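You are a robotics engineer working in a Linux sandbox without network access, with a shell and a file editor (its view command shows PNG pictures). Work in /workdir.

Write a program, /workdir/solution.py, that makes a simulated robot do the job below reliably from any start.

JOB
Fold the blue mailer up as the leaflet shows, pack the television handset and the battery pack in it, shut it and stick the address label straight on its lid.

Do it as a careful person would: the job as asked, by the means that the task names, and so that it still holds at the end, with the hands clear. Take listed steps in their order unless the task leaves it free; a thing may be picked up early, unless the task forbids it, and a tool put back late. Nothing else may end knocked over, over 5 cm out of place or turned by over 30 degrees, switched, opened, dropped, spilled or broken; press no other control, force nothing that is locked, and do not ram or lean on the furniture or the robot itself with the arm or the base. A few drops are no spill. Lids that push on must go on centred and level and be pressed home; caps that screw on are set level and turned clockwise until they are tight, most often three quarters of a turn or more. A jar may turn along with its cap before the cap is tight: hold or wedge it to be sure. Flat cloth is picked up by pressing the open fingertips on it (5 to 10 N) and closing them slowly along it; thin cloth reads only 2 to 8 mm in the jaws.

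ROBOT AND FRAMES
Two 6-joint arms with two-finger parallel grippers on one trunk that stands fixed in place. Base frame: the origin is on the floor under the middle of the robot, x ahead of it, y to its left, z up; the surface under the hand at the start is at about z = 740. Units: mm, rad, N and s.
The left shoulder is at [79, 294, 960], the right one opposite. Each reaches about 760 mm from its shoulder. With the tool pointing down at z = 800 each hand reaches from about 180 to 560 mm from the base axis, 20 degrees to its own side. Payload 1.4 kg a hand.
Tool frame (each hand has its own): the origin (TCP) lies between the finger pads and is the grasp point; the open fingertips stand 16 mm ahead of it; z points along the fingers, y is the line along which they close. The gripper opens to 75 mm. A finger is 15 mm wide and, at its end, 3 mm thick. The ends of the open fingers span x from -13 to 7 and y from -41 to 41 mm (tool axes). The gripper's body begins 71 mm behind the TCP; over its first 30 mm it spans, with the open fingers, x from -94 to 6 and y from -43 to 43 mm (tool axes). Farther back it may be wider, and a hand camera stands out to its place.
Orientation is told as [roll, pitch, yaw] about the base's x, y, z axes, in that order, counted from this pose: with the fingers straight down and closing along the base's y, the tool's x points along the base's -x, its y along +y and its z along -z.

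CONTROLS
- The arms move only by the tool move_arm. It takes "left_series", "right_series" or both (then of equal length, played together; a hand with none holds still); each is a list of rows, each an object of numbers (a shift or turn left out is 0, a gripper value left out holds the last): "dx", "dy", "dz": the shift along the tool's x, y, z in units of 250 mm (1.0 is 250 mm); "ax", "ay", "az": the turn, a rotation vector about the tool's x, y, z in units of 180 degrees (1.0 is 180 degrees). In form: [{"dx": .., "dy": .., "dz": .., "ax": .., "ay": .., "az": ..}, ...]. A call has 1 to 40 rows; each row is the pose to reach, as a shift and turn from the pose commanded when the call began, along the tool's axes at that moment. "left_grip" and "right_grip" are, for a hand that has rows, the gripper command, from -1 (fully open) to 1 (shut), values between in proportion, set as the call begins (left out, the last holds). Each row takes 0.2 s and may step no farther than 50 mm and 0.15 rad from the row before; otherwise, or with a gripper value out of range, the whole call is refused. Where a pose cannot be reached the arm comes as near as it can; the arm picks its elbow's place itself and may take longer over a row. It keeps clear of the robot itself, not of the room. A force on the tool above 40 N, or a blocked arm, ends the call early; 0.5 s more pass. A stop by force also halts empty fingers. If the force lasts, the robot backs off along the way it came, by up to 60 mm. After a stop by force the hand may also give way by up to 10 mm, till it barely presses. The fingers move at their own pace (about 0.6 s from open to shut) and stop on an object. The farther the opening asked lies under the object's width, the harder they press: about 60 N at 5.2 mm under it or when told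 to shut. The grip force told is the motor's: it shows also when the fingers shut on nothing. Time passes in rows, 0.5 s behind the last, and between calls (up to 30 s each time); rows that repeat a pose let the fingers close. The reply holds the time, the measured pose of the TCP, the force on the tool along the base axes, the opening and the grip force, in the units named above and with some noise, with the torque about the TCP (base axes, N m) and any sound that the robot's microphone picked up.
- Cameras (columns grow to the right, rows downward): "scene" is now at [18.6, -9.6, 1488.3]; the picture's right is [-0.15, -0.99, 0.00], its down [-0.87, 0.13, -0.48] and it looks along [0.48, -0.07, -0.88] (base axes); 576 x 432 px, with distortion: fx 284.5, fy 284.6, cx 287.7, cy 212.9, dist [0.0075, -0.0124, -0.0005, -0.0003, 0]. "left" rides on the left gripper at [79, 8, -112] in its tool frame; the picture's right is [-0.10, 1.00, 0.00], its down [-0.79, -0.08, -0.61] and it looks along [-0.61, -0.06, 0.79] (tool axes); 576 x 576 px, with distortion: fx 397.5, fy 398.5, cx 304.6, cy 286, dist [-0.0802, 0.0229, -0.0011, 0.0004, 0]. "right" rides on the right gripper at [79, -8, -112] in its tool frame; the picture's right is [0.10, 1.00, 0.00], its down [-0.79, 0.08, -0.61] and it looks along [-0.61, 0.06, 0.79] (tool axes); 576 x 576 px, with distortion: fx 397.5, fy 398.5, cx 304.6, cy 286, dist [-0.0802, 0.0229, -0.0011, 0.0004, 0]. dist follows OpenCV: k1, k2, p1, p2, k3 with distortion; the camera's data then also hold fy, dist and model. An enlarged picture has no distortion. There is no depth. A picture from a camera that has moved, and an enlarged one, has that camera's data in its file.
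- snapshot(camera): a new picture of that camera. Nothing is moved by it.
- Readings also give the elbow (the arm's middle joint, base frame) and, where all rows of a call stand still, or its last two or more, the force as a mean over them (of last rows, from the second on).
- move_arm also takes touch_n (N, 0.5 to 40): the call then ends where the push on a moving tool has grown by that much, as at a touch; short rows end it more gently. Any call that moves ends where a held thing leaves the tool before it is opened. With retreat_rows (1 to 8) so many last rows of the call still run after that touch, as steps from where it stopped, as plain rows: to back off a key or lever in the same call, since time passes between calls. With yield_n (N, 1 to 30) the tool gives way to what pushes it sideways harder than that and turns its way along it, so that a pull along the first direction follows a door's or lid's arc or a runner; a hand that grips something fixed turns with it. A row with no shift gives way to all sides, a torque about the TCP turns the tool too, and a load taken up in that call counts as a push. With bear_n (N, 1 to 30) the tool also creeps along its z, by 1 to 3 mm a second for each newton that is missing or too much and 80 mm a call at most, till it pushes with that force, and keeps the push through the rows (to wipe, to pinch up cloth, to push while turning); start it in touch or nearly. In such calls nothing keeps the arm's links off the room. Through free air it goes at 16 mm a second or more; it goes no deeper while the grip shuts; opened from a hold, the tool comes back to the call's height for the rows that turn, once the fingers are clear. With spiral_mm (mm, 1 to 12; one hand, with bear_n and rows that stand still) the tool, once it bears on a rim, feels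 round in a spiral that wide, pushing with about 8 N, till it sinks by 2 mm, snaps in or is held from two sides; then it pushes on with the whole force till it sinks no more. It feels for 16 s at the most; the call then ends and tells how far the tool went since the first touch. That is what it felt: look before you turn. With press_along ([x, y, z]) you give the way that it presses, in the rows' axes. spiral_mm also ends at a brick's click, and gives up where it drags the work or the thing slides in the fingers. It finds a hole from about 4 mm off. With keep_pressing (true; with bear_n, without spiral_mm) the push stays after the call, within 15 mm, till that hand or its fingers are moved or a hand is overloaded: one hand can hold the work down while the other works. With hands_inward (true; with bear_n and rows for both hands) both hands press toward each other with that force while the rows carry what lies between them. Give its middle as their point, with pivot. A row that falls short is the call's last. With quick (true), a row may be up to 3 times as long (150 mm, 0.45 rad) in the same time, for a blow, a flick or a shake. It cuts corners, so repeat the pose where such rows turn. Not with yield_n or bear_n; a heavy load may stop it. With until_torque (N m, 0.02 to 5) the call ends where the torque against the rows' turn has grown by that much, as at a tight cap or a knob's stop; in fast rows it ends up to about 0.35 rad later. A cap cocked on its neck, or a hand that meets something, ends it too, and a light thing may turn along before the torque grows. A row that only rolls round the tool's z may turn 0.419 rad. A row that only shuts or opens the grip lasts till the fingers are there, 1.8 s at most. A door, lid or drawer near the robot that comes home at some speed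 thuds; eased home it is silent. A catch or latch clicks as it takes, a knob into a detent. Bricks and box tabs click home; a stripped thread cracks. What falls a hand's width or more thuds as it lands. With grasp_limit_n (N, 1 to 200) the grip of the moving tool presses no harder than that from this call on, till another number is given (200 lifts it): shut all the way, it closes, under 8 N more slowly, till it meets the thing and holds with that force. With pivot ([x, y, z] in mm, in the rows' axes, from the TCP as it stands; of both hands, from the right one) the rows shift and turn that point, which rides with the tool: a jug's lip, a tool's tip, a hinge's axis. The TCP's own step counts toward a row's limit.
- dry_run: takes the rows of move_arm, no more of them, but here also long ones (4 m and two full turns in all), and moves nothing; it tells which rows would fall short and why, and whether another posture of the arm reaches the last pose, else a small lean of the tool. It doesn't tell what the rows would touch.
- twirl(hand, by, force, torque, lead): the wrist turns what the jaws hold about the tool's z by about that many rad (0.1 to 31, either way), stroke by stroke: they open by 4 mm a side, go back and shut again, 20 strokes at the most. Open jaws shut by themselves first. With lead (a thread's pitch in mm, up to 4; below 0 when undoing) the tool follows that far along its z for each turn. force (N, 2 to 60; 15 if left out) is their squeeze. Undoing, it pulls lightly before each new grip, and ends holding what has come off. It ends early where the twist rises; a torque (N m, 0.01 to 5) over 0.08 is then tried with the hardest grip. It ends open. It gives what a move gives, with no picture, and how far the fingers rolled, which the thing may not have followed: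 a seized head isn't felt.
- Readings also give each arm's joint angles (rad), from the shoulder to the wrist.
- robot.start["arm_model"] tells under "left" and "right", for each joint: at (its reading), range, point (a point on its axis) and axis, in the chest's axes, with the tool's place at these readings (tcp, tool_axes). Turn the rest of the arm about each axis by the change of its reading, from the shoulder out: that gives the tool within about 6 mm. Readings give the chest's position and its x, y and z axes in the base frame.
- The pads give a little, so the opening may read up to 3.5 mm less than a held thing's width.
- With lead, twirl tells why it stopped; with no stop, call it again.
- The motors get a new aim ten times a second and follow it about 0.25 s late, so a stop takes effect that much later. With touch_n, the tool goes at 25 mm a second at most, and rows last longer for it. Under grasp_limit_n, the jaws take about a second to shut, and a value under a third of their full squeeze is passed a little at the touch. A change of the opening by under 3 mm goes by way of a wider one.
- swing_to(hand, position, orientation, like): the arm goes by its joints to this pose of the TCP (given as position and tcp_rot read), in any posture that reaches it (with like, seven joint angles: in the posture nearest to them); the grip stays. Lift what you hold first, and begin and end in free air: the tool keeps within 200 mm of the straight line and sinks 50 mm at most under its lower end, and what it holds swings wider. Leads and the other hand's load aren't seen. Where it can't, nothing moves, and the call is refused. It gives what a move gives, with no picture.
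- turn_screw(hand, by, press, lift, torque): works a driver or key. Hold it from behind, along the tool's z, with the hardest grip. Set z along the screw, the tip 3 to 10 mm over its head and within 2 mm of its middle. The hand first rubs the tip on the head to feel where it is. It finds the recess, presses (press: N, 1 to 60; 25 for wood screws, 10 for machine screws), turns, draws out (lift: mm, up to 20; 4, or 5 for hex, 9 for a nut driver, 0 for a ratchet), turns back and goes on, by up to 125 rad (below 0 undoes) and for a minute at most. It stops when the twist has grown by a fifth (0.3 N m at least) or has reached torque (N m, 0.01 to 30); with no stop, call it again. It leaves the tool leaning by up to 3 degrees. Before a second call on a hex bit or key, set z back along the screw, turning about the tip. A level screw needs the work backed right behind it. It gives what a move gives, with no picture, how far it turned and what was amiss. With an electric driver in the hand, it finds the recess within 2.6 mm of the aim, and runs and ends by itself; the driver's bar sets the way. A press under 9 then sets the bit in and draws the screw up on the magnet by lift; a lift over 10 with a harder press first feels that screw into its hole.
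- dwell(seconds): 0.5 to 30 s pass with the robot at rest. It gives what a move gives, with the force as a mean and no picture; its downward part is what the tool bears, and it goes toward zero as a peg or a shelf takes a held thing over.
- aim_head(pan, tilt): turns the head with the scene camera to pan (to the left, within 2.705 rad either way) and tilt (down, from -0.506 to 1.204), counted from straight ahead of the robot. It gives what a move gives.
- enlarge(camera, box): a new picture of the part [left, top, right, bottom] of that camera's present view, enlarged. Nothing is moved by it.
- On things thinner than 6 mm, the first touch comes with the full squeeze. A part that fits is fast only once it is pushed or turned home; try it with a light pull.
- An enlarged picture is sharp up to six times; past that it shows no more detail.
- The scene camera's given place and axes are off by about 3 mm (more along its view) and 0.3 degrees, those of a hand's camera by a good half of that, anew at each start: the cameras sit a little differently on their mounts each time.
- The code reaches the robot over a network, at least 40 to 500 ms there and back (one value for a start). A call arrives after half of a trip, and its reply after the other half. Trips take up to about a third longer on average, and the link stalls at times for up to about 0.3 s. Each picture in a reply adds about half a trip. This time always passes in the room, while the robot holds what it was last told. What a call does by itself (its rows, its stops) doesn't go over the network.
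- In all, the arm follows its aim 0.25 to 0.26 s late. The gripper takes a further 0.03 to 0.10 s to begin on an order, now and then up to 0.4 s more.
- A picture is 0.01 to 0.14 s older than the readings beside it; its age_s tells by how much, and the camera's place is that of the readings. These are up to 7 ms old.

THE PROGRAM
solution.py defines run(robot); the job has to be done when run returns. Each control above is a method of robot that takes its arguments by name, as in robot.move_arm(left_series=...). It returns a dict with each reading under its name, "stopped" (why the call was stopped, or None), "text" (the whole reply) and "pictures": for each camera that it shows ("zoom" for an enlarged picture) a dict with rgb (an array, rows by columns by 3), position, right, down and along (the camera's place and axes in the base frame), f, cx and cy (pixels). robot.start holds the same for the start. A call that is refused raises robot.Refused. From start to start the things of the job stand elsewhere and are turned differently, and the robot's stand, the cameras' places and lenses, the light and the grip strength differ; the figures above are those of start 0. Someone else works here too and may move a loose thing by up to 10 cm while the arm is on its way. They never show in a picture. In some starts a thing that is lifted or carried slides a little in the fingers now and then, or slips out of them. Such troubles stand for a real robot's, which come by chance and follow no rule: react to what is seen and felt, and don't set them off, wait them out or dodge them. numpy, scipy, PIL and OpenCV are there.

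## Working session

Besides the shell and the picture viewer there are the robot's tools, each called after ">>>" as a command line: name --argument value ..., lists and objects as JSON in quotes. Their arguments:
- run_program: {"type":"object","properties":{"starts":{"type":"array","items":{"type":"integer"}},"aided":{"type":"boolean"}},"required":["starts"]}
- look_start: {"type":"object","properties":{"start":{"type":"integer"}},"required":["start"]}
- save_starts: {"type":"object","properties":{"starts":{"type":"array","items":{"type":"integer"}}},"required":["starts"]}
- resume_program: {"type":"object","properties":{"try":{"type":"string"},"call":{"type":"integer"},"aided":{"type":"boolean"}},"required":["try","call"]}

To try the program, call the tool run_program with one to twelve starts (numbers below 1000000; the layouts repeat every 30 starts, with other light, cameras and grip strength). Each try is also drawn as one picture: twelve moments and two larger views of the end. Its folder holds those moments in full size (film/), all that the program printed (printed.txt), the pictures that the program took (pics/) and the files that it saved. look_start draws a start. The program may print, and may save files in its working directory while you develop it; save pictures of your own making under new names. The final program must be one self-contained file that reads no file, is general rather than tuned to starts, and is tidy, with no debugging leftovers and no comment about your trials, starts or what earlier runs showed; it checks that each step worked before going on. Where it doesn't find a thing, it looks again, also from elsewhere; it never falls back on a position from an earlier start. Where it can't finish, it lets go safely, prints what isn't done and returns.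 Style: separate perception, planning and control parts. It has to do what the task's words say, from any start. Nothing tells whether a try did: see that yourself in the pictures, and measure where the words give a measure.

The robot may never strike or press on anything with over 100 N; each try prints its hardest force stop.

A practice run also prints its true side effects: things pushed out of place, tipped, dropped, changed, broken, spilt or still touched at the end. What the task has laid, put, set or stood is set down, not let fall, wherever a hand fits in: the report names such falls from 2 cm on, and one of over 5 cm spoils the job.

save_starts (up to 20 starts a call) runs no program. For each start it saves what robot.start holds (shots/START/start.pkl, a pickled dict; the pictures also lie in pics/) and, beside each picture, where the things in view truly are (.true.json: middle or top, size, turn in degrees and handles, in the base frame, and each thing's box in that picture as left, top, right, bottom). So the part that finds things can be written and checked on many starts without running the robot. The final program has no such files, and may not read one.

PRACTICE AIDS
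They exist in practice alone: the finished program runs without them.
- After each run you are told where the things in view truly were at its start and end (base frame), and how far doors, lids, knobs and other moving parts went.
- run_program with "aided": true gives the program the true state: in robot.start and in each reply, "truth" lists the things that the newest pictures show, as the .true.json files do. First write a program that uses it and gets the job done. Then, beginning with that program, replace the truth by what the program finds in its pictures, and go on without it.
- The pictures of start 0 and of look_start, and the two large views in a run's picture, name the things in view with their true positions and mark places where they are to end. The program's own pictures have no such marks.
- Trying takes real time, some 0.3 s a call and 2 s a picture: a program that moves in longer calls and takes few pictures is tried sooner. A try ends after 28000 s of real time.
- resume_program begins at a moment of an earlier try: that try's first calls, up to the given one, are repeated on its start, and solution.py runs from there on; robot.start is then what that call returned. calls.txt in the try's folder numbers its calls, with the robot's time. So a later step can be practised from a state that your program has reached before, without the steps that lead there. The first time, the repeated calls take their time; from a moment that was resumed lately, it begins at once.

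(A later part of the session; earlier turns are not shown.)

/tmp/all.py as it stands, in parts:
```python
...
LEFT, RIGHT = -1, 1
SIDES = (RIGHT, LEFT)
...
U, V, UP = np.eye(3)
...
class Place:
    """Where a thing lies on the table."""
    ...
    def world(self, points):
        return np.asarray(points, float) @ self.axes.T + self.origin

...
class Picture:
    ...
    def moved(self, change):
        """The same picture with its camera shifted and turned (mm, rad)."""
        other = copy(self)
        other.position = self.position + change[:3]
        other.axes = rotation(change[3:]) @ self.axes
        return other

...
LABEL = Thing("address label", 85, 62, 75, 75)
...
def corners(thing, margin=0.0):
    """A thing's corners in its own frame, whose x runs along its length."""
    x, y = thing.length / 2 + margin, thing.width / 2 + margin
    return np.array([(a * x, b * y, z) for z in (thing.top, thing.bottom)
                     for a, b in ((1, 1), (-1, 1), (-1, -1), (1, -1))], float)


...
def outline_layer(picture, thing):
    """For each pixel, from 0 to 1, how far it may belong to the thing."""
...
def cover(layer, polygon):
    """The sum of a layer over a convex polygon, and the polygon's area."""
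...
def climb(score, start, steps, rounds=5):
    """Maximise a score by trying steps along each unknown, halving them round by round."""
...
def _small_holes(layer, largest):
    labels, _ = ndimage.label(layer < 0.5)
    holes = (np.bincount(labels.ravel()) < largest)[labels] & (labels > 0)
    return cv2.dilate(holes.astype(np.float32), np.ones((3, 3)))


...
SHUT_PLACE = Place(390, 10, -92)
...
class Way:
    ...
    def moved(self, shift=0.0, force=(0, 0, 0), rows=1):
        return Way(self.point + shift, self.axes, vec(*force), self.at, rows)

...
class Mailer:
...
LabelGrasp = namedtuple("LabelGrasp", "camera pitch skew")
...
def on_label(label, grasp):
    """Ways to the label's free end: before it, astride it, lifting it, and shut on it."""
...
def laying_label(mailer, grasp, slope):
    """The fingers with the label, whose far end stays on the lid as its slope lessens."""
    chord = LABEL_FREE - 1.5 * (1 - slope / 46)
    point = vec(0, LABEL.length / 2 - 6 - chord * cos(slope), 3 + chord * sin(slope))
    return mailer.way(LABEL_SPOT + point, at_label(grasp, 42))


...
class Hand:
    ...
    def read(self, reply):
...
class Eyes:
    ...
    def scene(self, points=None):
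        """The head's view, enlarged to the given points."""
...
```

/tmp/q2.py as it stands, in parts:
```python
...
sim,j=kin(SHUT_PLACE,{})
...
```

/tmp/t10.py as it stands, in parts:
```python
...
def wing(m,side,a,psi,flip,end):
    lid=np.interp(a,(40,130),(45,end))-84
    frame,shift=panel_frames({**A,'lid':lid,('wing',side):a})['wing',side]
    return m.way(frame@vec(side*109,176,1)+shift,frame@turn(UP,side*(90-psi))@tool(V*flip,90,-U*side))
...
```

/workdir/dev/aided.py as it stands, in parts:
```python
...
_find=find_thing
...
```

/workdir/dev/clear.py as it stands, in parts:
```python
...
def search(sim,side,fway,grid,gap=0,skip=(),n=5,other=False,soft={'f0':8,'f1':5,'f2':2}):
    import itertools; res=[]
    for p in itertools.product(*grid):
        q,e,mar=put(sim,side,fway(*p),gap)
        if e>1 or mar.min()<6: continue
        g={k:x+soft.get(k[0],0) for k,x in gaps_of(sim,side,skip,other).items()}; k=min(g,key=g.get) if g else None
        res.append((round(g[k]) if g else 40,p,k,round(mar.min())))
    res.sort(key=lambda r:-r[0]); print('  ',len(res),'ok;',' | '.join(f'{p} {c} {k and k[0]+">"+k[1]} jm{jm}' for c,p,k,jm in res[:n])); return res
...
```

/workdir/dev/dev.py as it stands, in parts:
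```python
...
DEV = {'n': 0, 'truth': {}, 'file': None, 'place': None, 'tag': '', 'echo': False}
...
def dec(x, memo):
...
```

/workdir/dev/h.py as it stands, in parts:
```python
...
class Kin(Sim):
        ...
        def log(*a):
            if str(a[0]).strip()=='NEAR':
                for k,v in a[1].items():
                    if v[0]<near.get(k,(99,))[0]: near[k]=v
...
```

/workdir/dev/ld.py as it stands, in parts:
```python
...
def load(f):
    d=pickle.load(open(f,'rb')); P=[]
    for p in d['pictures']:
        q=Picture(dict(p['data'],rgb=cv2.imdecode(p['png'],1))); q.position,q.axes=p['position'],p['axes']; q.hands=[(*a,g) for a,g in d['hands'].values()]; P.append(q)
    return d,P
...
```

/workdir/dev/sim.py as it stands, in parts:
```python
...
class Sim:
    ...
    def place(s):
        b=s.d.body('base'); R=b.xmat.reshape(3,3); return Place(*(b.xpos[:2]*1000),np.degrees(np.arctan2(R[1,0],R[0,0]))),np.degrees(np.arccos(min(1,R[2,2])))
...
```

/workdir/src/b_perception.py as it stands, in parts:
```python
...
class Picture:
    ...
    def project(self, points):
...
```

```bash
cd /workdir; cat > /tmp/a1.py <<'EOF'
import re,glob,sys
for f in sorted(glob.glob(sys.argv[1])):
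    L=open(f).read()
    for m in re.finditer(r'--- raise a wing.*?(?=\n---)',L,re.S):
        o=[]
        for l in m[0].split('\n'):
            if 'pry<open_wing' in l or 'open_wing' in l or l.startswith('##') or l.startswith('!!!'):
                w=re.search(r'Rw=(\S+)',l); h=re.search(r'\|r\[\s*(-?\d+)\s+(-?\d+)\s+(-?\d+)\] P\[\s*(\S+)\s+(\S+)\s+(\S+)\s*\]',l)
                if l.startswith('##'): o.append('## '+(w[1] if w else ''))
                elif h and int(h[3])>25: o.append(f"({h[1]},{h[3]} P{h[4]} w{w and w[1]})")
        print(f[5:16],' '.join(o))
EOF
python3 /tmp/a1.py 'runs/08[456]_start*/log.txt'
```

```text
084_start0/ (118,42 P-2.9 w54) (157,26 P-0. w25) ## 24
084_start1/ (116,40 P-2.6 w56) ## 26
084_start11 (115,42 P-2.3 w61) ## 27
084_start17 (121,42 P-2.5 w59) ## 28
084_start2/ (117,39 P-2.6 w51) ## 24
084_start3/ (94,43 P0.6 w8) (108,41 P-1.1 w66) (153,28 P0.3 w32) ## 33
084_start4/ (120,39 P-2.6 w52) ## 23
084_start5/ (101,40 P0.6 w9) (114,39 P-1.5 w68) ## 30
084_start6/ (117,40 P-2.3 w53) (157,26 P0.1 w24) ## 24
084_start8/ (105,41 P0.2 w7) (117,39 P-1.4 w66) ## 31
085_start30 (98,43 P0.1 w10) (113,39 P-2.1 w65) ## 33
085_start31 (118,40 P-3.1 w52) ## 22
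085_start33 (116,40 P-2.6 w54) ## 24
085_start34 (119,41 P-2.5 w57) ## 26
085_start35 (128,39 P-3.1 w52) ## 23
085_start37 (122,40 P-2.9 w55) ## 26
085_start39 (117,43 P-3. w57) (156,26 P0.1 w26) ## 26
085_start40 (116,41 P-2.2 w60) ## 28
085_start41 (107,41 P-0.8 w22) (104,39 P-0.4 w76) (103,39 P-0.5 w77) (104,39 P-0.5 w76) ## 60
085_start43 (121,40 P-2.9 w50) ## 24
085_start44 (116,41 P-2.9 w52) ## 26
085_start47 (121,40 P-2.3 w59) (161,27 P0.3 w27) ## 27
086_start31 (119,39 P-2.9 w51) ## 22
086_start32 (120,37 P-3.1 w46) ## 21
086_start35 (106,43 P0.2 w14) (112,40 P-0.6 w77) (110,41 P-0.4 w79) (109,41 P-0.2 w80) ## 62
086_start36 (120,40 P-2.9 w55) ## 24
086_start38 (123,41 P-2. w58) (167,26 P0. w27) ## 26
086_start39 (121,41 P-3. w53) (157,26 P-0. w24) ## 22
086_start42 (118,38 P-3. w49) (156,26 P-0.1 w22) ## 25
086_start44 (114,42 P-2.9 w54) (155,26 P-0.2 w25) ## 26
086_start45 (93,41 P0.3 w8) (107,36 P-1.1 w62) (154,27 P0.4 w30) ## 31
086_start46 (118,38 P-3.2 w47) (154,26 P0.1 w21) ## 19
086_start48 (122,37 P-3.2 w45) ## 20
086_start49 (117,40 P-2.7 w54) ## 24
```

```bash
cd /workdir; python3 /tmp/y3.py; grep -n -A22 'stick the label on' runs/086_start44*/log.txt | cut -c1-220 | head -50
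```

```text
085_start30 (-1, 42, 0) -58 [-0.3, -2.7,  0.4] slack [37, 35, 35, 35] [] 
        q [-41.  16. 140.   5.  45.  25.] sv 66.0 label [ 377. -360.  211.]
085_start33 (-1, 58, 18) -75 [-1.6,  0.6,  0.6] slack [25, 11, 14, 21] [] 
        q [-49.  13. 138.  34.  54.  18.] sv 82.0 label [ 295. -363.  196.]
085_start34 (-1, 42, 0) -58 [ 0.4, -2.6,  0.3] slack [22, 27, 27, 28] [] 
        q [-54.  13. 148. -11.  51.  44.] sv 67.0 label [ 365. -452.  184.]
085_start35 (1, 42, 0) -92 [-0.6, -7.9, -0.4] slack [8, 11, 12, 13] [] 
        q [ -31.    6.  162.  -33.   72. -107.] sv 57.0 label [ 389. -474.  173.]
085_start37 (1, 42, 18) -92 [ 2.2, -5. , -0.4] slack [8, 12, 12, 13] [] 
        q [ -3.  10. 162. -31. 124. -71.] sv 56.0 label [ 348. -465.  153.]
085_start39 (-1, 42, 0) -58 [-6.6, -5.2,  0. ] slack [6, 30, 30, 30] [] 
        q [-60.  14. 145.  -5.  48.  37.] sv 67.0 label [ 346. -471.  184.]
085_start40 (-1, 42, 0) -58 [-0.3, -4.9, -0. ] slack [28, 30, 30, 31] [] 
        q [-45.  16. 145. -15.  55.  51.] sv 68.0 label [ 407. -431.  186.]
085_start41 (-1, 42, 0) -58 [-14.6,  -3.6,   0.1] slack [31, 38, 38, 38] [] 
        q [-60.  43.  94.  47.  42.  -5.] sv 59.0 label [ 370. -530.  213.]
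085_start43 (1, 42, 18) -92 [ 2.1, -0.9,  0.6] slack [15, 19, 19, 20] [] 
        q [ 29.  13. 155. -26. 127. -67.] sv 60.0 label [ 406. -282.  181.]
085_start44 (1, 58, 0) -92 [ 0.2, -4.2, -0.2] slack [11, 8, 9, 11] ['[  5.5   8.6 -13.1]'] STOP
        q [-14. -20. 165.   2.  89. -91.] sv 69.0 label [ 318. -410.  167.]
085_start47 (-1, 42, 0) -58 [-3.2, -3.2, -0.4] slack [27, 27, 27, 27] [] 
        q [-41.  12. 148.  -9.  50.  41.] sv 67.0 label [ 387. -370.  199.]
086_start31 (1, 42, 18) -92 [ 2.2, -1.7, -0.1] slack [9, 9, 10, 10] ['[-0.4 -0.5  0.2]'] 
        q [ 22.   4. 165. -17. 134. -54.] sv 54.0 label [ 330. -372.  162.]
086_start32 (-1, 42, 0) -58 [6. , 0.5, 0.4] slack [43, 45, 45, 46] ['[-0.1 -0.8  0.6]'] 
        q [-30.  28. 122.   0.  50.  41.] sv 67.0 label [ 481. -355.  210.]
086_start36 (1, 42, 0) -92 [-1.9, -1.3, -0.2] slack [20, 22, 23, 24] ['[ 1.9  3.2 -3.2]'] 
        q [ 25.  12. 152. -24. 119. -60.] sv 67.0 label [ 425. -282.  164.]
086_start38 (1, 42, 0) -92 [-0. ,  1.4, -0.2] slack [8, 7, 7, 8] ['[ 3.5  6.4 -5.5]'] 
        q [ 30.  -3. 168. -20. 125. -52.] sv 57.0 label [ 342. -310.  160.]
086_start39 (-1, 42, 0) -58 [-6.5, -4.4,  0. ] slack [6, 30, 30, 30] ['[ 0.2  0.5 -0.4]'] 
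        q [-60.  14. 145.  -5.  48.  37.] sv 67.0 label [ 346. -471.  184.]
086_start42 (-1, 42, 0) -58 [-6.2,  2.9, -0.4] slack [12, 19, 19, 19] ['[-0.1 -1.1  1.2]'] 
        q [-47.   5. 157. -11.  50.  41.] sv 65.0 label [ 349. -380.  192.]
086_start44 (1, 58, 0) -92 [-1.2, -3.3, -0.3] slack [11, 8, 9, 11] ['[  6.1   9.2 -13.9]', '[ 0.6  0.3 -0.9]'] STOP
        q [-14. -20. 165.   2.  89. -91.] sv 69.0 label [ 318. -410.  167.]
086_start48 (-1, 42, 0) -58 [-0.8, -3.7,  0.1] slack [43, 45, 45, 45] ['[-0.1  0.4 -0.3]'] 
        q [-30.  31. 117.   8.  47.  34.] sv 65.0 label [ 480. -358.  216.]
086_start49 (-1, 42, 0) -58 [-0.8,  1.3, -0.2] slack [12, 16, 16, 17] ['[ 0.2  1.7 -1.6]'] 
        q [-17.   9. 158. -31.  70.  71.] sv 63.0 label [ 423. -295.  190.]
[-148.   -88.    20.1  -88.     2.  -118. ] [173. 118. 175.  88. 178. 118.]
255:--- stick the label on (call 480)
256-[481] stick_label<work_through t=1040 |r[ 406 -115  164] P[ 0.4  0.3 -0.4] g75
257-   found address label near (array([ 318. , -415.2,  166.2]), array([-1.2, -3.3, -0.3]))
258-[486] take_label<stick_label t=1045 |r[420 -84  92] P[  6.1   9.2 -13.9] g0
259-      > stopped in row 2 (right hand): the force on the tool passed its limit at 42 N (the readings are from after the stop); the commanded pose is now the measured one
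260-[487] insist<take_label t=1048 |r[ 412 -105  161] P[ 0.6  0.3 -0.9] g0
261-[488] lay_label<stick_label t=1052 |r[ 20 -14 131] P[0.3 1.2 0.2] g0
262-[489] settle<lay_label t=1053 |r[ 20 -12 129] P[ 0.6 -0.   0.3] g0
263-[490] lay_label<stick_label t=1057 |r[ 21 -12 119] P[ 0.8 -0.2  0.2] g0 |l[-96  48 120] P[-0.1  0.   0.4] g0
264-[491] settle<lay_label t=1058
265-[492] lay_label<stick_label t=1061 |r[ 22 -27  75] P[-0.  -0.2 -0.1] g0
266-[493] lay_label<stick_label t=1063 |l[13 17 81] P[ 0.1 -0.1 -0.2] g0
267-[495] insist<lay_label t=1067 |r[ 22 -28  74] P[-0.1 -0.1 -0.1] g14
268-[496] insist<lay_label t=1070 |r[ 19 -62 103] P[ 0.3 -0.5  0. ] g14
269-## (389,6,-91) 0.99 Rw=84!96 Lw=67!94
270-!!! wrong Lw
271-   label None
272-    television handset [-1. 31. 12.] -180 0
273-    battery pack [ -1. -13.  11.] 0 0
274-=== checkpoint 502 at call 502
275---- find the label (call 502)
276-   found address label  None
277-   found address label  None
```

```bash
cd /workdir; cat src/b_things.py; ls runs/086_start44*/ runs/086_start44*/film; ls runs/086_start44*/pics | tail -30
```

```text
# ======================================================================================
# Perception: the loose things
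# ======================================================================================

Thing = namedtuple("Thing", "name length width bottom top")
HANDSET = Thing("television handset", 136, 42, 0, 17)
BATTERY = Thing("battery pack", 60, 45, 0, 16)
LABEL = Thing("address label", 85, 62, 75, 75)
FEEDER = Thing("label feeder", 122, 122, 0, 75)


def corners(thing, margin=0.0):
    """A thing's corners in its own frame, whose x runs along its length."""
    x, y = thing.length / 2 + margin, thing.width / 2 + margin
    return np.array([(a * x, b * y, z) for z in (thing.top, thing.bottom)
                     for a, b in ((1, 1), (-1, 1), (-1, -1), (1, -1))], float)


def feeder_of(label):
    """The feeder's place from that of the label, whose x points to its free end."""
    return Place(*label.world(-40 * U)[:2], label.yaw)


def ramp(values, zero, one):
    return np.clip((values - zero) / (one - zero), 0, 1)


def outline_layer(picture, thing):
    """For each pixel, from 0 to 1, how far it may belong to the thing."""
    if thing is LABEL:
        return (ramp(picture.light - 2.5 * picture.green, 1.3, 1.55)
                * ramp(np.abs(picture.blue), 0.55, 0.35))
    if thing is BATTERY:
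        return ramp(picture.green, 0.12, 0.3) * ramp(picture.blue, -0.45, -0.7)
    grey = np.maximum(ramp(picture.green, -0.04, -0.1), ramp(picture.light, 0.4, 0.28))
    return grey * ramp(np.abs(picture.blue - 0.05), 0.36, 0.24) * ramp(picture.light, 1.2, 1.0)


def looks_like(picture, thing, place):
    """Whether the print and the surroundings at a place are those of the thing."""
    def share(mask, margin=-3.0, shift=0.0):
        face = place.world(corners(thing, margin)[:4] + shift * U)
        total, area = cover(mask.astype(np.float32), picture.project(face))
        return total / max(area, 1)

    if thing is BATTERY:
        return share((picture.green > 0.3) & (picture.blue < -0.6)) > 0.5
    if thing is HANDSET:
        red = (picture.green < -0.3) & (picture.blue < -0.3)
        keys = picture.light > 1.2 * cv2.blur(picture.light, (15, 15))
        return 0.002 < share(red) < 0.1 and share(keys) > 0.03
    dark = (picture.light < 0.8) & (picture.blue < 0.5)
    return 0.02 < share(picture.light < 1.15) < 0.5 and share(dark, 20) - share(dark) / 3 > 0.3


def cover(layer, polygon):
    """The sum of a layer over a convex polygon, and the polygon's area."""
    low = np.clip(np.floor(polygon.min(0)).astype(int) - 1, 0, None)
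    patch = layer[low[1]:max(int(polygon[:, 1].max()) + 3, 0),
                  low[0]:max(int(polygon[:, 0].max()) + 3, 0)]
    if patch.size == 0:
        return np.zeros(2)
    fine = np.zeros(np.array(patch.shape) * 4, np.uint8)
    hull = cv2.convexHull(np.round(((polygon - low) * 4 + 1.5) * 16).astype(np.int32))
    cv2.fillConvexPoly(fine, hull, 255, shift=4)
    mask = cv2.resize(fine, patch.shape[::-1], interpolation=cv2.INTER_AREA) / 255
    return vec((mask * patch).sum(), mask.sum())


def climb(score, start, steps, rounds=5):
    """Maximise a score by trying steps along each unknown, halving them round by round."""
    best, value = np.array(start, float), score(start)
    for size in 0.5 ** np.arange(rounds):
        for _ in range(8):
            before = value
            for move in np.vstack([steps, -steps]) * size:
                trial = score(best + move)
                if trial > value:
                    best, value = best + move, trial
            if value == before:
                break
    return best, value


def find_thing(picture, thing, near=None):
    """Where a thing lies (its yaw is that of its length, up to a half turn), or None."""
    layer = outline_layer(picture, thing)
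    scale = picture.focal[0] / np.linalg.norm(picture.position - (near or WORK_PLACE).origin)
    layer = np.maximum(layer, _small_holes(layer, (45 * scale) ** 2))
    if near and thing is HANDSET:
        layer = np.where(picture.hand_mask(), np.minimum(layer, 0.5), layer)

    def score(p):
        inner, outer = (cover(layer, picture.project(Place(*p).world(corners(thing, margin)))) for margin in (0, 7))
        return (1.5 * inner - 0.5 * outer) @ (1, -0.5)

    for guess in _candidates(picture, thing, layer, near):
        place = Place(*climb(score, guess, np.diag([4.0, 4.0, 4.0]))[0])
        outline = picture.project(place.world(corners(thing)))
        total, area = cover(layer, outline)
        wide_total, wide_area = cover(layer, picture.project(place.world(corners(thing, 10))))
        shown = area / cv2.contourArea(cv2.convexHull(outline.astype(np.float32)))
        whole = shown > (0.4 if near else 0.95) and total > (0.72 if near else 0.8) * area
        alone = wide_total - total < (0.6 if near else 0.4) * (wide_area - area)
        if DEV.get("v"): print("   cand", thing.name, guess, whole, round(total / max(area, 1), 2), round((wide_total - total) / max(wide_area - area, 1), 2), looks_like(picture, thing, place))  # DEV
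        if whole and alone and looks_like(picture, thing, place):
            return replace(place, yaw=180 + wrap(place.yaw, 180))
    return None


def _small_holes(layer, largest):
    labels, _ = ndimage.label(layer < 0.5)
    holes = (np.bincount(labels.ravel()) < largest)[labels] & (labels > 0)
    return cv2.dilate(holes.astype(np.float32), np.ones((3, 3)))


def _candidates(picture, thing, layer, near):
    """The few places where a patch of about the thing's shape stands out best."""
    cell, radius = 4.0, 24
    view = TopView(picture, thing.top, cell)
    layer = np.nan_to_num(picture.sample(layer, picture.project(view.points)), nan=0.6)
    layer = np.pad(layer, radius, constant_values=0.6)
    grid = np.stack(np.mgrid[-radius:radius + 1, -radius:radius + 1], -1) * cell
    yaws, scores = np.arange(0, 180, 10.0), []
    for yaw in yaws:
        beyond = (np.abs(grid @ turn(UP, yaw)[:2, :2]) - corners(thing)[0, :2]).max(-1)
        inner, ring = beyond < 0, (beyond > 8) & (beyond < 24)
        template = (inner / inner.sum() - ring / ring.sum()).astype(np.float32)
        scores.append(cv2.matchTemplate(layer, template, cv2.TM_CCORR))
    best, turns = np.max(scores, 0), yaws[np.argmax(scores, 0)]
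    if near:
        best[np.linalg.norm(view.points - near.origin, axis=-1) > 170] = 0
    best[view.points[..., 0] > (620 if thing is LABEL else 780)] = 0
    for _ in range(6):
        index = np.unravel_index(best.argmax(), best.shape)
        if best[index] < 0.45:
            return
        yield vec(*view.points[index][:2], turns[index])
        best[np.linalg.norm(view.points - view.points[index], axis=-1) < 50] = 0


def hindrances(picture):
    """A grid, with its origin and cell, of how near things are that the sliding blank might meet."""
    view = TopView(picture, 0, 2.5)
    foreign = ~(view.table | view.card) & (view.points[..., 0] > 275)
    foreign |= view.points[..., 0] < 150
    rows, columns = foreign.shape
    solid = np.uint8(foreign.reshape(rows // 4, 4, columns // 4, 4).mean((1, 3)) > 0.7)
    room = ndimage.distance_transform_edt(~ndimage.binary_opening(solid, np.ones((2, 2))))
    return 2 * ramp(room, 4.5, 0) ** 2, view.low, 10.0
runs/086_start44/:
calls.txt
ck_105.pkl
ck_134.pkl
ck_150.pkl
ck_161.pkl
ck_185.pkl
ck_196.pkl
ck_220.pkl
ck_237.pkl
ck_265.pkl
ck_282.pkl
ck_307.pkl
ck_324.pkl
ck_343.pkl
ck_362.pkl
ck_378.pkl
ck_391.pkl
ck_400.pkl
ck_426.pkl
ck_439.pkl
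ck_458.pkl
ck_473.pkl
ck_480.pkl
ck_502.pkl
ck_523.pkl
ck_544.pkl
ck_565.pkl
ck_586.pkl
ck_89.pkl
ck_flat.pkl
film
film.png
log.txt
look_0088.pkl
look_0104.pkl
look_0117.pkl
look_0133.pkl
look_0149.pkl
look_0160.pkl
look_0184.pkl
look_0195.pkl
look_0219.pkl
look_0236.pkl
look_0264.pkl
look_0281.pkl
look_0306.pkl
look_0323.pkl
look_0342.pkl
look_0350.pkl
look_0361.pkl
look_0366.pkl
look_0377.pkl
look_0382.pkl
look_0390.pkl
look_0399.pkl
look_0407.pkl
look_0414.pkl
look_0425.pkl
look_0430.pkl
look_0438.pkl
look_0446.pkl
look_0457.pkl
look_0472.pkl
look_0479.pkl
look_0501.pkl
look_0522.pkl
look_0543.pkl
look_0564.pkl
look_0585.pkl
pics
printed.txt
solution.py
thing_0017.pkl
thing_0019.pkl
thing_0021.pkl
thing_0023.pkl
thing_0030.pkl
thing_0032.pkl
thing_0309.pkl
thing_0311.pkl
thing_0313.pkl
thing_0326.pkl
thing_0328.pkl
thing_0330.pkl
thing_0475.pkl
thing_0482.pkl
thing_0504.pkl
thing_0506.pkl
thing_0507.pkl
thing_0509.pkl
thing_0510.pkl
thing_0512.pkl
thing_0513.pkl
thing_0515.pkl
thing_0516.pkl
thing_0525.pkl
thing_0527.pkl
thing_0528.pkl
thing_0530.pkl
thing_0531.pkl
thing_0533.pkl
thing_0534.pkl
thing_0536.pkl
thing_0537.pkl
thing_0546.pkl
thing_0548.pkl
thing_0549.pkl
thing_0551.pkl
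thing_0552.pkl
thing_0554.pkl
thing_0555.pkl
thing_0557.pkl
thing_0558.pkl
thing_0567.pkl
thing_0569.pkl
thing_0570.pkl
thing_0572.pkl
thing_0573.pkl
thing_0575.pkl
thing_0576.pkl
thing_0578.pkl
thing_0579.pkl

runs/086_start44/film:
00_0s.png
01_47s.png
02_72s.png
03_108s.png
04_184s.png
05_257s.png
06_402s.png
07_535s.png
08_667s.png
09_821s.png
10_964s.png
11_1172s.png
618_zoom.json
618_zoom.png
619_right.json
619_right.png
620_left.json
620_left.png
623_zoom.json
623_zoom.png
625_zoom.json
625_zoom.png
626_right.json
626_right.png
628_zoom.json
628_zoom.png
629_right.json
629_right.png
631_zoom.json
631_zoom.png
632_right.json
632_right.png
634_zoom.json
634_zoom.png
635_right.json
635_right.png
639_zoom.json
639_zoom.png
640_right.json
640_right.png
641_left.json
641_left.png
```

```bash
cd /workdir; cat dev/ld.py | head -60; cat > /tmp/a2.py <<'EOF'
exec(open('/workdir/dev/ld.py').read())
ims=[]
for run in ('086_start44','086_start38','086_start36','086_start32'):
    for f in sorted(glob.glob(f'/workdir/runs/{run}*/thing_*.pkl')):
        d=pickle.load(open(f,'rb'))
        if d['thing']=='address label' and d['near']:
            im=cv2.imdecode(d['pictures'][0]['png'],1); ims.append(im); print(run,f[-8:],d['truth']['address label'],d['truth'].get('label feeder')); break
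cv2.imwrite('/workdir/pics/s.png',np.vstack([np.hstack(ims[:2]),np.hstack(ims[2:])])[...,::-1])
EOF
python3 /tmp/a2.py
```

```text
exec(open('/workdir/dev/h.py').read())
import pickle,glob
def load(f):
    d=pickle.load(open(f,'rb')); P=[]
    for p in d['pictures']:
        q=Picture(dict(p['data'],rgb=cv2.imdecode(p['png'],1))); q.position,q.axes=p['position'],p['axes']; q.hands=[(*a,g) for a,g in d['hands'].values()]; P.append(q)
    return d,P
def truth_of(d):
    T=d['truth']; t=T['blue mailer']; b=d['bias'] or (0,0,0)
    A={k:T.get('blue mailer '+n,{'now':0.0})['now'] for k,n in TRUTHNAME.items()}
    fresh={k for k,n in TRUTHNAME.items() if T.get('blue mailer '+n,{}).get('n',-1)>d['n0']}
    if d.get('frames'):
        T_,E_=Place(*d['frames'][:3]),Place(*d['frames'][3:]); return Place(*E_.world(T_.local(vec(*t['centre'])))[:2],t['yaw']+E_.yaw-T_.yaw),A,fresh
    return Place(t['centre'][0]+b[0],t['centre'][1]+b[1],t['yaw']+b[2]),A,fresh
def overlay(p,place,A,col=(255,255,0),im=None):
    im=np.clip(p.rgb,0,255).astype(np.uint8).copy() if im is None else im; F=panel_frames(A)
    for k,q in PANELS.items():
        px=p.project(place.world(q.outline@F[k][0].T+F[k][1])); cv2.polylines(im,[np.round(px*16).astype(np.int32)],True,col,1,cv2.LINE_AA,4)
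    return im
def sheet(rows,h=400,out='/workdir/pics/s.png'):
    R=[np.hstack([cv2.resize(i,(int(i.shape[1]*h/i.shape[0]),h),interpolation=cv2.INTER_AREA) for i in r]) for r in rows]; w=max(r.shape[1] for r in R)
    Image.fromarray(np.vstack([np.pad(r,((0,0),(0,w-r.shape[1]),(0,0))) for r in R])).save(out)
086_start44 0482.pkl {'name': 'address label', 'centre': [327.0, -414.0, 815.0], 'size': [62.0, 85.0, 0.0], 'yaw': -104.0, 'tilt': 0, 'foot_top_z': [814.0, 816.0], 'n': 482} {'name': 'label feeder', 'centre': [366.0, -424.0, 777.0], 'size': [120.0, 118.0, 75.0], 'yaw': -104.0, 'tilt': 0, 'foot_top_z': [740.0, 815.0], 'n': 482}
086_start38 0571.pkl {'name': 'address label', 'centre': [361.0, -296.0, 815.0], 'size': [62.0, 85.0, 0.0], 'yaw': -107.0, 'tilt': 0, 'foot_top_z': [814.0, 816.0], 'n': 571} {'name': 'label feeder', 'centre': [400.0, -308.0, 777.0], 'size': [120.0, 118.0, 75.0], 'yaw': -107.0, 'tilt': 0, 'foot_top_z': [740.0, 815.0], 'n': 571}
086_start36 0504.pkl {'name': 'address label', 'centre': [428.0, -281.0, 815.0], 'size': [62.0, 85.0, 0.0], 'yaw': -106.0, 'tilt': 0, 'foot_top_z': [814.0, 816.0], 'n': 504} {'name': 'label feeder', 'centre': [467.0, -292.0, 777.0], 'size': [120.0, 118.0, 75.0], 'yaw': -106.0, 'tilt': 0, 'foot_top_z': [740.0, 815.0], 'n': 504}
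086_start32 0502.pkl {'name': 'address label', 'centre': [475.0, -355.0, 815.0], 'size': [62.0, 85.0, 0.0], 'yaw': -59.0, 'tilt': 0, 'foot_top_z': [814.0, 816.0], 'n': 502} {'name': 'label feeder', 'centre': [510.0, -335.0, 777.0], 'size': [120.0, 118.0, 75.0], 'yaw': -59.0, 'tilt': 0, 'foot_top_z': [740.0, 815.0], 'n': 502}
```

View /workdir/pics/s.png

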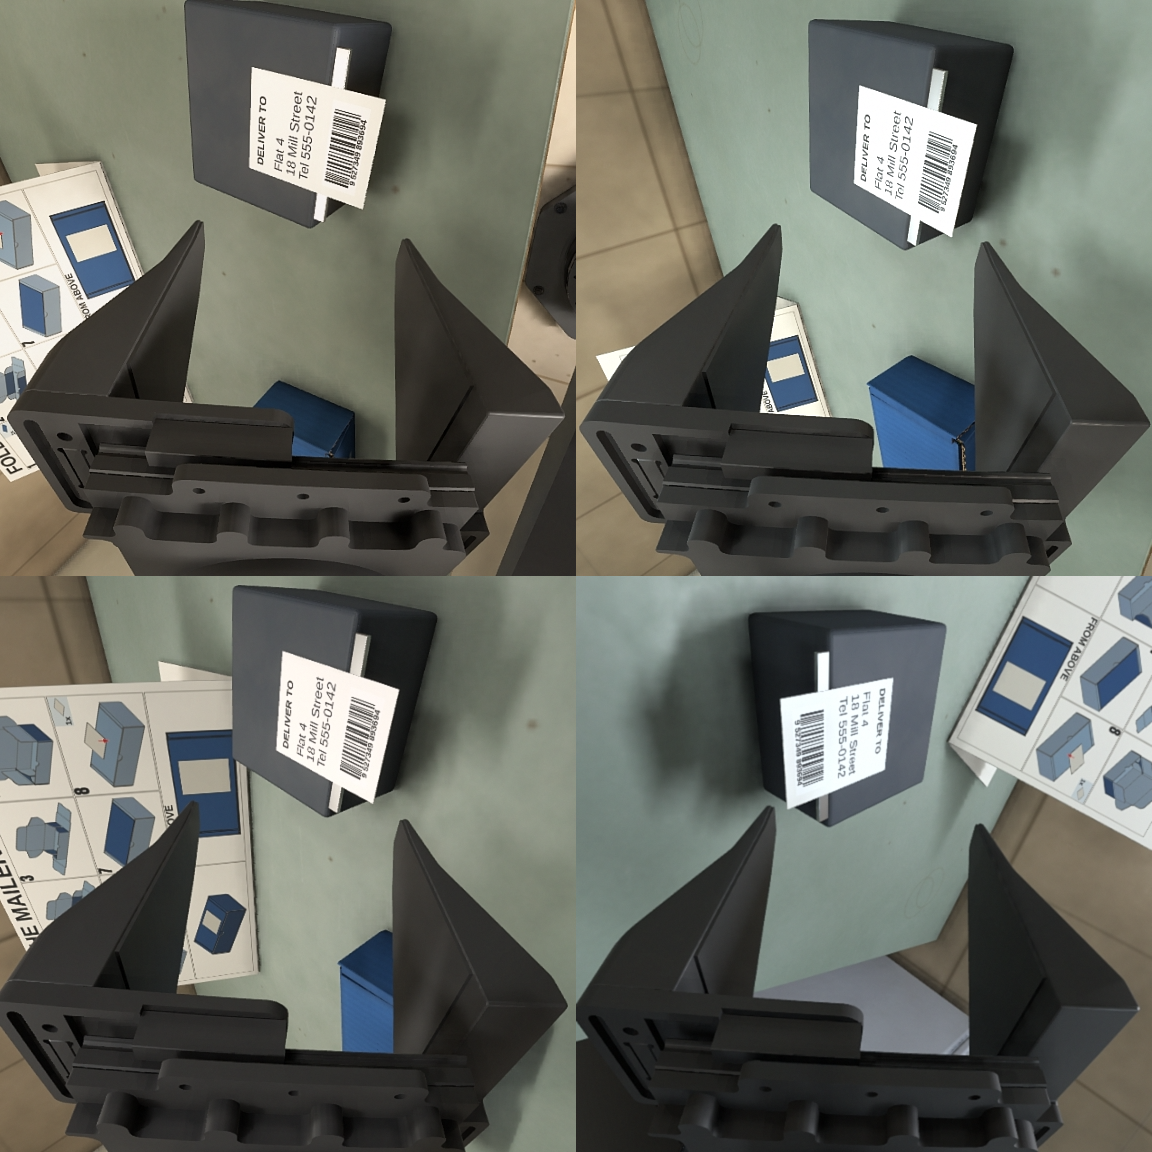

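```bash
cd /workdir; sed -n 1,110p src/b_perception.py; cat > /tmp/a3.py <<'EOF'
exec(open('/workdir/dev/ld.py').read())
import re
from scipy.optimize import least_squares
os.chdir('/tmp')
def fit(p,place):
    layer=outline_layer(p,LABEL); scale=p.focal[0]/np.linalg.norm(p.position-place.origin)
    layer=np.maximum(layer,_small_holes(layer,(45*scale)**2))
    def score(q):
        inner,outer=(cover(layer,p.project(Place(*q[:3]).world(corners(LABEL,m))+q[3]*ray)) for m in (0,7))
        return (1.5*inner-0.5*outer)@(1,-0.5)
    ray=place.world(UP*75)-p.position; ray=ray/ray[2]
    q=climb(score,[place.x,place.y,place.yaw,0],np.diag([2.,2,2,4]))[0]
    return q,ray
for run in sorted(glob.glob('/workdir/runs/08[456]_start*')):
    L=open(run+'/log.txt').read()
    for f in sorted(glob.glob(run+'/thing_*.pkl')):
        d=pickle.load(open(f,'rb'))
        if d['thing']=='address label' and d['near']:
            d,P=load(f); p=P[0]; pl=_find(p,LABEL,Place(**d['near']))
            if pl is None: print(run,'none'); break
            q,ray=fit(p,pl); m=re.search(r'--- stick the label on',L); tail=L[m.end():]
            print(run[-11:],'cam',(d['hands'][1][0][1][:,0]).round(1),'dz',q[3].round(1),'ray',ray.round(2),'shift',(q[:3]-(pl.x,pl.y,pl.yaw)).round(1),re.findall(r'take_label.*?P(\[.*?\])',tail)[:2]); break
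EOF
python3 /tmp/a3.py
```

```text
# ======================================================================================
# Perception: pictures, the flat blank and the calibration of the hands against it
# ======================================================================================

CARD_TINT = 0.75            # log(blue / red) of the card, over that of the table


class Picture:
    """A picture with its camera's lens and place, and its colours measured against the table's."""

    def __init__(self, data):
        self.rgb = cv2.GaussianBlur(data["rgb"].astype(np.float32), (0, 0), 0.7)
        self.position = vec(*data["position"])
        self.axes = Rotation.from_matrix(
            np.column_stack([data["right"], data["down"], data["along"]])).as_matrix()
        self.focal = vec(data["f"], data.get("fy", data["f"]))
        self.centre = vec(data["cx"], data["cy"])
        self.distortion = data.get("dist", np.zeros(5))
        self.size = vec(*self.rgb.shape[1::-1])
        self.reading = None
        self.hands = []             # the TCP, axes and opening of each
        red, green, blue = np.log(self.rgb + 6).transpose(2, 0, 1)
        layers = np.dstack([blue - red, 2 * green - red - blue, self.rgb.sum(2)])
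        table = self._table_colour(layers)
        self.blue = (layers[..., 0] - table[0]) / CARD_TINT
        self.green = layers[..., 1] - table[1]
        self.light = layers[..., 2] / table[2]

    def _table_colour(self, layers):
        """The colour that the greener of the plain pixels on the table top have."""
        x, y = np.mgrid[270:640:4.0, -560:460:4.0]
        seen = self.sample(layers, self.project(np.stack([x, y, x * 0 + TABLE], -1))).reshape(-1, 3)
        plain = seen[(np.abs(seen[:, 0]) < 0.3) & (seen[:, 2] > 150) & (seen[:, 1] > 0.05)]
        if len(plain) < 30:
            return vec(0, 0.14, np.percentile(layers[..., 2], 80))
        return np.median(plain[plain[:, 1] >= np.percentile(plain[:, 1], 25)], 0)

    def moved(self, change):
        """The same picture with its camera shifted and turned (mm, rad)."""
        other = copy(self)
        other.position = self.position + change[:3]
        other.axes = rotation(change[3:]) @ self.axes
        return other

    def project(self, points):
        local = (points - self.position) @ self.axes
        flat = np.clip(local[..., :2] / np.maximum(local[..., 2:], 1), -1.3, 1.3)
        k1, k2, p1, p2, k3 = self.distortion
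        x, y = flat[..., 0], flat[..., 1]
        r2 = x * x + y * y
        gain = 1 + r2 * (k1 + r2 * (k2 + r2 * k3))
        bent = np.stack([x * gain + 2 * p1 * x * y + p2 * (r2 + 2 * x * x),
                         y * gain + 2 * p2 * x * y + p1 * (r2 + 2 * y * y)], -1)
        return bent * self.focal + self.centre

    def sample(self, layer, pixels):
        """A layer's values at pixels; not a number outside the picture."""
        pixels = pixels.astype(np.float32)
        return cv2.remap(layer, pixels[..., 0], pixels[..., 1], cv2.INTER_LINEAR,
                         borderMode=cv2.BORDER_CONSTANT, borderValue=np.nan)

    def hand_mask(self):
        """The pixels that the hands may cover."""
        finger = ((8, -1, 18), (8, 6, 18), (-13, 6, 18), (-13, -1, 18), (12, 18, -42),
                  (22, -1, -66), (22, 33, -66), (-25, 33, -66), (-25, -1, -66))
        body = [(x, y, z) for x in (-95, 25) for y in (-65, 65) for z in (-64, -110, -190)]
        mask = np.zeros(self.light.shape, np.float32)
        for tcp, axes, gap in self.hands:
            for part in [body] + [[(x, side * (gap / 2 + y), z) for x, y, z in finger] for side in SIDES]:
                points = tcp + np.array(part) @ axes.T
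                points = points[(points - self.position) @ self.axes[:, 2] > 20]
                if len(points):
                    cv2.fillConvexPoly(mask, cv2.convexHull(self.project(points).astype(np.int32)), 1)
        return mask


class TopView:
    """A picture laid out on a level plane: rows run along x and columns along y."""

    def __init__(self, picture, height, cell, low=(100, -680), high=(860, 680)):
        self.low, self.cell = vec(*low), cell
        x, y = np.meshgrid(np.arange(low[0], high[0], cell), np.arange(low[1], high[1], cell),
                           indexing="ij")
        self.points = np.stack([x, y, np.full(x.shape, TABLE + height)], -1)
        pixels = picture.project(self.points)
        self.blue, self.green, self.light = (
            picture.sample(layer, pixels) for layer in (picture.blue, picture.green, picture.light))
        self.card = self.blue > 0.5
        self.table = (np.abs(self.blue) < 0.2) & (self.green > -0.08) & (self.light > 0.5)


def blank_mask(yaw, cell, radius):
    """The flat blank turned by a yaw, on a square grid round the middle of its base."""
    mask = np.zeros((2 * radius + 1,) * 2, np.uint8)
    for panel in PANELS.values():
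        corners = (panel.outline @ turn(UP, yaw).T)[:, 1::-1] / cell + radius
        cv2.fillPoly(mask, [np.round(corners * 16).astype(np.int32)], 1, shift=4)
    return mask


def match_blank(picture, near=None):
    """A coarse place of the flat blank, anywhere or near a given one; None if there is none."""
    cell, radius = 5.0, 62
    view = TopView(picture, CARD, cell)
    evidence = np.pad(view.card.astype(np.float32) - view.table, radius)
    allowed = np.ones(view.card.shape, bool)
    yaws = np.arange(-180, 180, 3.0)
    if near:
/084_start2 cam [-0.5  0.9 -0. ] dz 2.5 ray [-1.2 -0.1  1. ] shift [0.5 0.1 0.2] []
085_start30 cam [-0.5  0.9  0. ] dz 0.5 ray [-1.1 -0.1  1. ] shift [0. 0. 0.] []
085_start33 cam [-0.4  0.9  0.3] dz -4.0 ray [-0.6 -0.   1. ] shift [-0.8  0.   0.4] []
085_start34 cam [-0.1  1.   0. ] dz 0.0 ray [-1.   0.5  1. ] shift [0. 0. 0.] []
085_start35 cam [-0.1 -1.  -0. ] dz 2.8 ray [-0.9 -0.3  1. ] shift [0.5 0.  0. ] []
085_start37 cam [-0.6 -0.7  0.2] dz 5.0 ray [-0.9  0.3  1. ] shift [ 1.  -0.2  0.1] []
085_start39 cam [-0.1  1.   0. ] dz 0.5 ray [-1.   0.5  1. ] shift [0. 0. 0.] []
085_start40 cam [-0.1  1.   0. ] dz 1.5 ray [-1.   0.4  1. ] shift [0.2 0.  0. ] []
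085_start41 cam [-0.5  0.8 -0. ] dz -3.5 ray [-1.  -0.1  1. ] shift [-0.9 -0.2  0.1] []
085_start43 cam [-0.2 -1.   0.2] dz 3.5 ray [-0.9 -0.2  1. ] shift [ 0.5  0.2 -0.2] []
085_start44 cam [-0.2 -1.  -0. ] dz 0.2 ray [-0.7 -0.2  1. ] shift [ 0.   0.1 -0.1] ['[  5.5   8.6 -13.1]']
085_start47 cam [-0.3  0.9 -0. ] dz 0.2 ray [-1.1  0.2  1. ] shift [ 0.  -0.1  0. ] []
086_start31 cam [-0.5 -0.8  0.2] dz 1.8 ray [-0.9  0.1  1. ] shift [0.2 0.1 0.2] ['[-0.4 -0.5  0.2]']
086_start32 cam [-0.5  0.9  0. ] dz 3.5 ray [-1.1 -0.   1. ] shift [0.8 0.  0.1] ['[-0.1 -0.8  0.6]']
086_start36 cam [-0.3 -1.  -0. ] dz 3.0 ray [-1.  -0.2  1. ] shift [ 0.5  0.1 -0.4] ['[ 1.9  3.2 -3.2]']
086_start38 cam [-0.3 -0.9  0. ] dz 5.8 ray [-1.  -0.1  1. ] shift [1.5 0.2 0.1] ['[ 3.5  6.4 -5.5]']
086_start39 cam [-0.1  1.   0. ] dz 0.2 ray [-1.   0.5  1. ] shift [0.1 0.  0. ] ['[ 0.2  0.5 -0.4]']
086_start42 cam [-0.2  1.   0. ] dz -1.5 ray [-1.1  0.2  1. ] shift [-0.4  0.1  0. ] ['[-0.1 -1.1  1.2]']
086_start44 cam [-0.2 -1.  -0. ] dz -0.2 ray [-0.7 -0.2  1. ] shift [0. 0. 0.] ['[  6.1   9.2 -13.9]', '[ 0.6  0.3 -0.9]']
086_start48 cam [-0.6  0.8  0. ] dz -1.8 ray [-1.1 -0.1  1. ] shift [-0.4 -0.1  0.5] ['[-0.1  0.4 -0.3]']
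086_start49 cam [-0.2  1.  -0. ] dz 0.2 ray [-1.1  0.3  1. ] shift [ 0.  -0.1  0. ] ['[ 0.2  1.7 -1.6]']
```

```bash
cd /workdir; cat /tmp/q2.py | head -30; cat > /tmp/a4.py <<'EOF'
exec(open('/workdir/dev/ld.py').read())
os.chdir('/tmp')
x,DEV['n'],DEV['truth']=pickle.load(open(glob.glob('/workdir/runs/086_start44*/ck_480.pkl')[0],'rb')); j=dec(x,{})
slack=j.hands[RIGHT].slack
places=(SHUT_PLACE, Place(395, -15, -75), Place(395, -25, -58), Place(395, -30, -42))
SK=(-60,-50,-42,-34,-26,-18,0,18,26,34,42,50,60)
print('lay',SK)
for cam in SIDES:
    print(cam,[max((round(min(slack(laying_label(Mailer(replace(p,yaw=p.yaw+o),{}),LabelGrasp(cam,42,s),sl)) for o in(-7,7) for sl in(46,10))),p.yaw) for p in places) for s in SK])
for L in (Place(318,-410,167),Place(295,-363,196),Place(342,-310,160),Place(330,-372,162)):
  print(L)
  for cam in SIDES:
    for pitch in (42,50):
        o=[]
        for s in SK:
            g=LabelGrasp(cam,pitch,s); w=on_label(L,g); w+=[w[-1].moved(70*UP)]
            o.append(round(min(map(slack,w))))
        print('  ',cam,pitch,o)
EOF
python3 /tmp/a4.py; python3 - <<'EOF'
import json,glob
o=[]
for f in sorted(glob.glob('/workdir/shots/*/pics/*scene.true.json'),key=lambda f:int(f.split('/')[3])):
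    d=json.load(open(f)); d=d if isinstance(d,list) else d.get('things',d)
    for t in d:
        if t['name']=='address label': o.append((int(f.split('/')[3]),t['centre'][:2],t['yaw']+270))
print(o)
EOF
```

```text
exec(open('/workdir/dev/ld.py').read())
os.chdir('/tmp')
A={k:0.0 for k in PANELS if k!='base'}; A.update(held_by({1,-1})); A['lid']=-35
for wp in (WORK_PLACE,Place(420,85,-94),Place(395,55,-86)):
  for thing,pl in ((HANDSET,Place(335,378,180)),(BATTERY,Place(475,378,270)),(HANDSET,Place(475,425,180)),(BATTERY,Place(335,425,180))):
    sim,j=kin(wp,A); DEV['job']=j
    j.locate_closely=lambda t,n:n
    out=[]
    def log(*a):
        if str(a[0]).strip()=='NEAR' or 'short' in str(a): out.append(a)
    across,pitch,*_=PACKING[thing]
    g=j.choose_grasp(pl,across,(pitch,))
    def take(thing,place,across,p):
        way=on_thing(place.origin,g); j.go({LEFT:[j.overhead(LEFT,way,115),way]},free=True); j.carried=thing,g; return place,g
    j.take=take
    if g is None: print(thing.name,'no grasp'); continue
    try: j.pack(thing,pl); r='ok'
    except Setback as e: r=e
    print(thing.name,g,r,out)
import json
sim,j=kin(SHUT_PLACE,{})
for f in sorted(glob.glob('/workdir/shots/*/pics/*scene*.true.json')):
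    T=json.load(open(f)); T=T if isinstance(T,list) else T.get('things',T)
    for t in (T if isinstance(T,list) else T.values()):
        if t.get('name')=='address label':
            c=t.get('centre') or t.get('top') or t.get('middle'); L=Place(c[0],c[1],t['yaw']-90)
            try: g=j.choose_label_grasp(L)
            except Setback as e: g=e
            print(f.split('/')[3],round(L.x),round(L.y),round(L.yaw),g)
lay (-60, -50, -42, -34, -26, -18, 0, 18, 26, 34, 42, 50, 60)
1 [(20, -75), (21, -92), (23, -92), (26, -92), (31, -92), (36, -92), (43, -92), (39, -75), (39, -58), (33, -58), (30, -42), (24, -58), (18, -42)]
-1 [(-26, -42), (7, -42), (15, -42), (21, -42), (25, -42), (25, -42), (29, -42), (40, -42), (37, -42), (34, -58), (30, -58), (24, -58), (19, -75)]
Place(x=318, y=-410, yaw=167)
   1 42 [-221, -155, -136, -104, -64, -20, -58, -21, -3, 3, 10, 20, 19]
   1 50 [-193, -131, -96, -69, -39, -4, -4, 4, 8, 14, 20, 26, 23]
   -1 42 [-175, -73, -14, -44, -62, -58, -12, -28, -19, -20, -20, -15, -10]
   -1 50 [-137, -48, 2, 1, -7, -4, -7, -11, -14, -5, -6, -7, -3]
Place(x=295, y=-363, yaw=196)
   1 42 [-305, -281, -245, -204, -161, -151, -105, -105, -121, -90, -53, -34, -33]
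   1 50 [-272, -243, -207, -168, -151, -139, -77, -88, -87, -59, -28, -19, -29]
   -1 42 [-90, -111, -100, -109, -80, -24, -13, -12, -15, -14, -7, 2, -24]
   -1 50 [-54, -105, -99, -78, -39, -15, -8, 4, 4, 3, 4, 6, -20]
Place(x=342, y=-310, yaw=160)
   1 42 [-54, -31, -64, -72, -66, -39, 7, 23, 30, 33, 29, 16, 2]
   1 50 [-38, 3, -10, -19, -13, 1, 13, 29, 37, 38, 27, 16, 3]
   -1 42 [-294, -246, -199, -149, -99, -65, -54, -61, -37, -9, 0, 1, -6]
   -1 50 [-255, -205, -160, -115, -82, -53, -2, -6, 1, 5, 10, 11, 7]
Place(x=330, y=-372, yaw=162)
   1 42 [-169, -109, -64, -13, -38, -58, -28, 9, 15, 23, 28, 26, 20]
   1 50 [-142, -76, -38, 2, 2, -1, 3, 15, 21, 28, 33, 30, 19]
   -1 42 [-256, -185, -123, -63, -14, -41, -42, -22, -14, -12, -11, -7, -11]
   -1 50 [-213, -145, -90, -41, -2, 2, 1, -8, -9, -1, 1, 0, 2]
[(0, [371.0, -361.0], 211.0), (1, [335.0, -378.0], 162.0), (2, [475.0, -355.0], 211.0), (3, [296.0, -366.0], 195.0), (4, [372.0, -452.0], 184.0), (5, [402.0, -470.0], 175.0), (6, [429.0, -281.0], 164.0), (7, [358.0, -464.0], 155.0), (8, [361.0, -296.0], 163.0), (9, [348.0, -474.0], 184.0), (10, [412.0, -429.0], 187.0), (11, [383.0, -522.0], 213.0), (12, [346.0, -385.0], 192.0), (13, [413.0, -287.0], 181.0), (14, [327.0, -414.0], 166.0), (15, [425.0, -375.0], 170.0), (16, [357.0, -322.0], 149.0), (17, [388.0, -365.0], 201.0), (18, [480.0, -360.0], 216.0), (19, [426.0, -299.0], 190.0)]
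```

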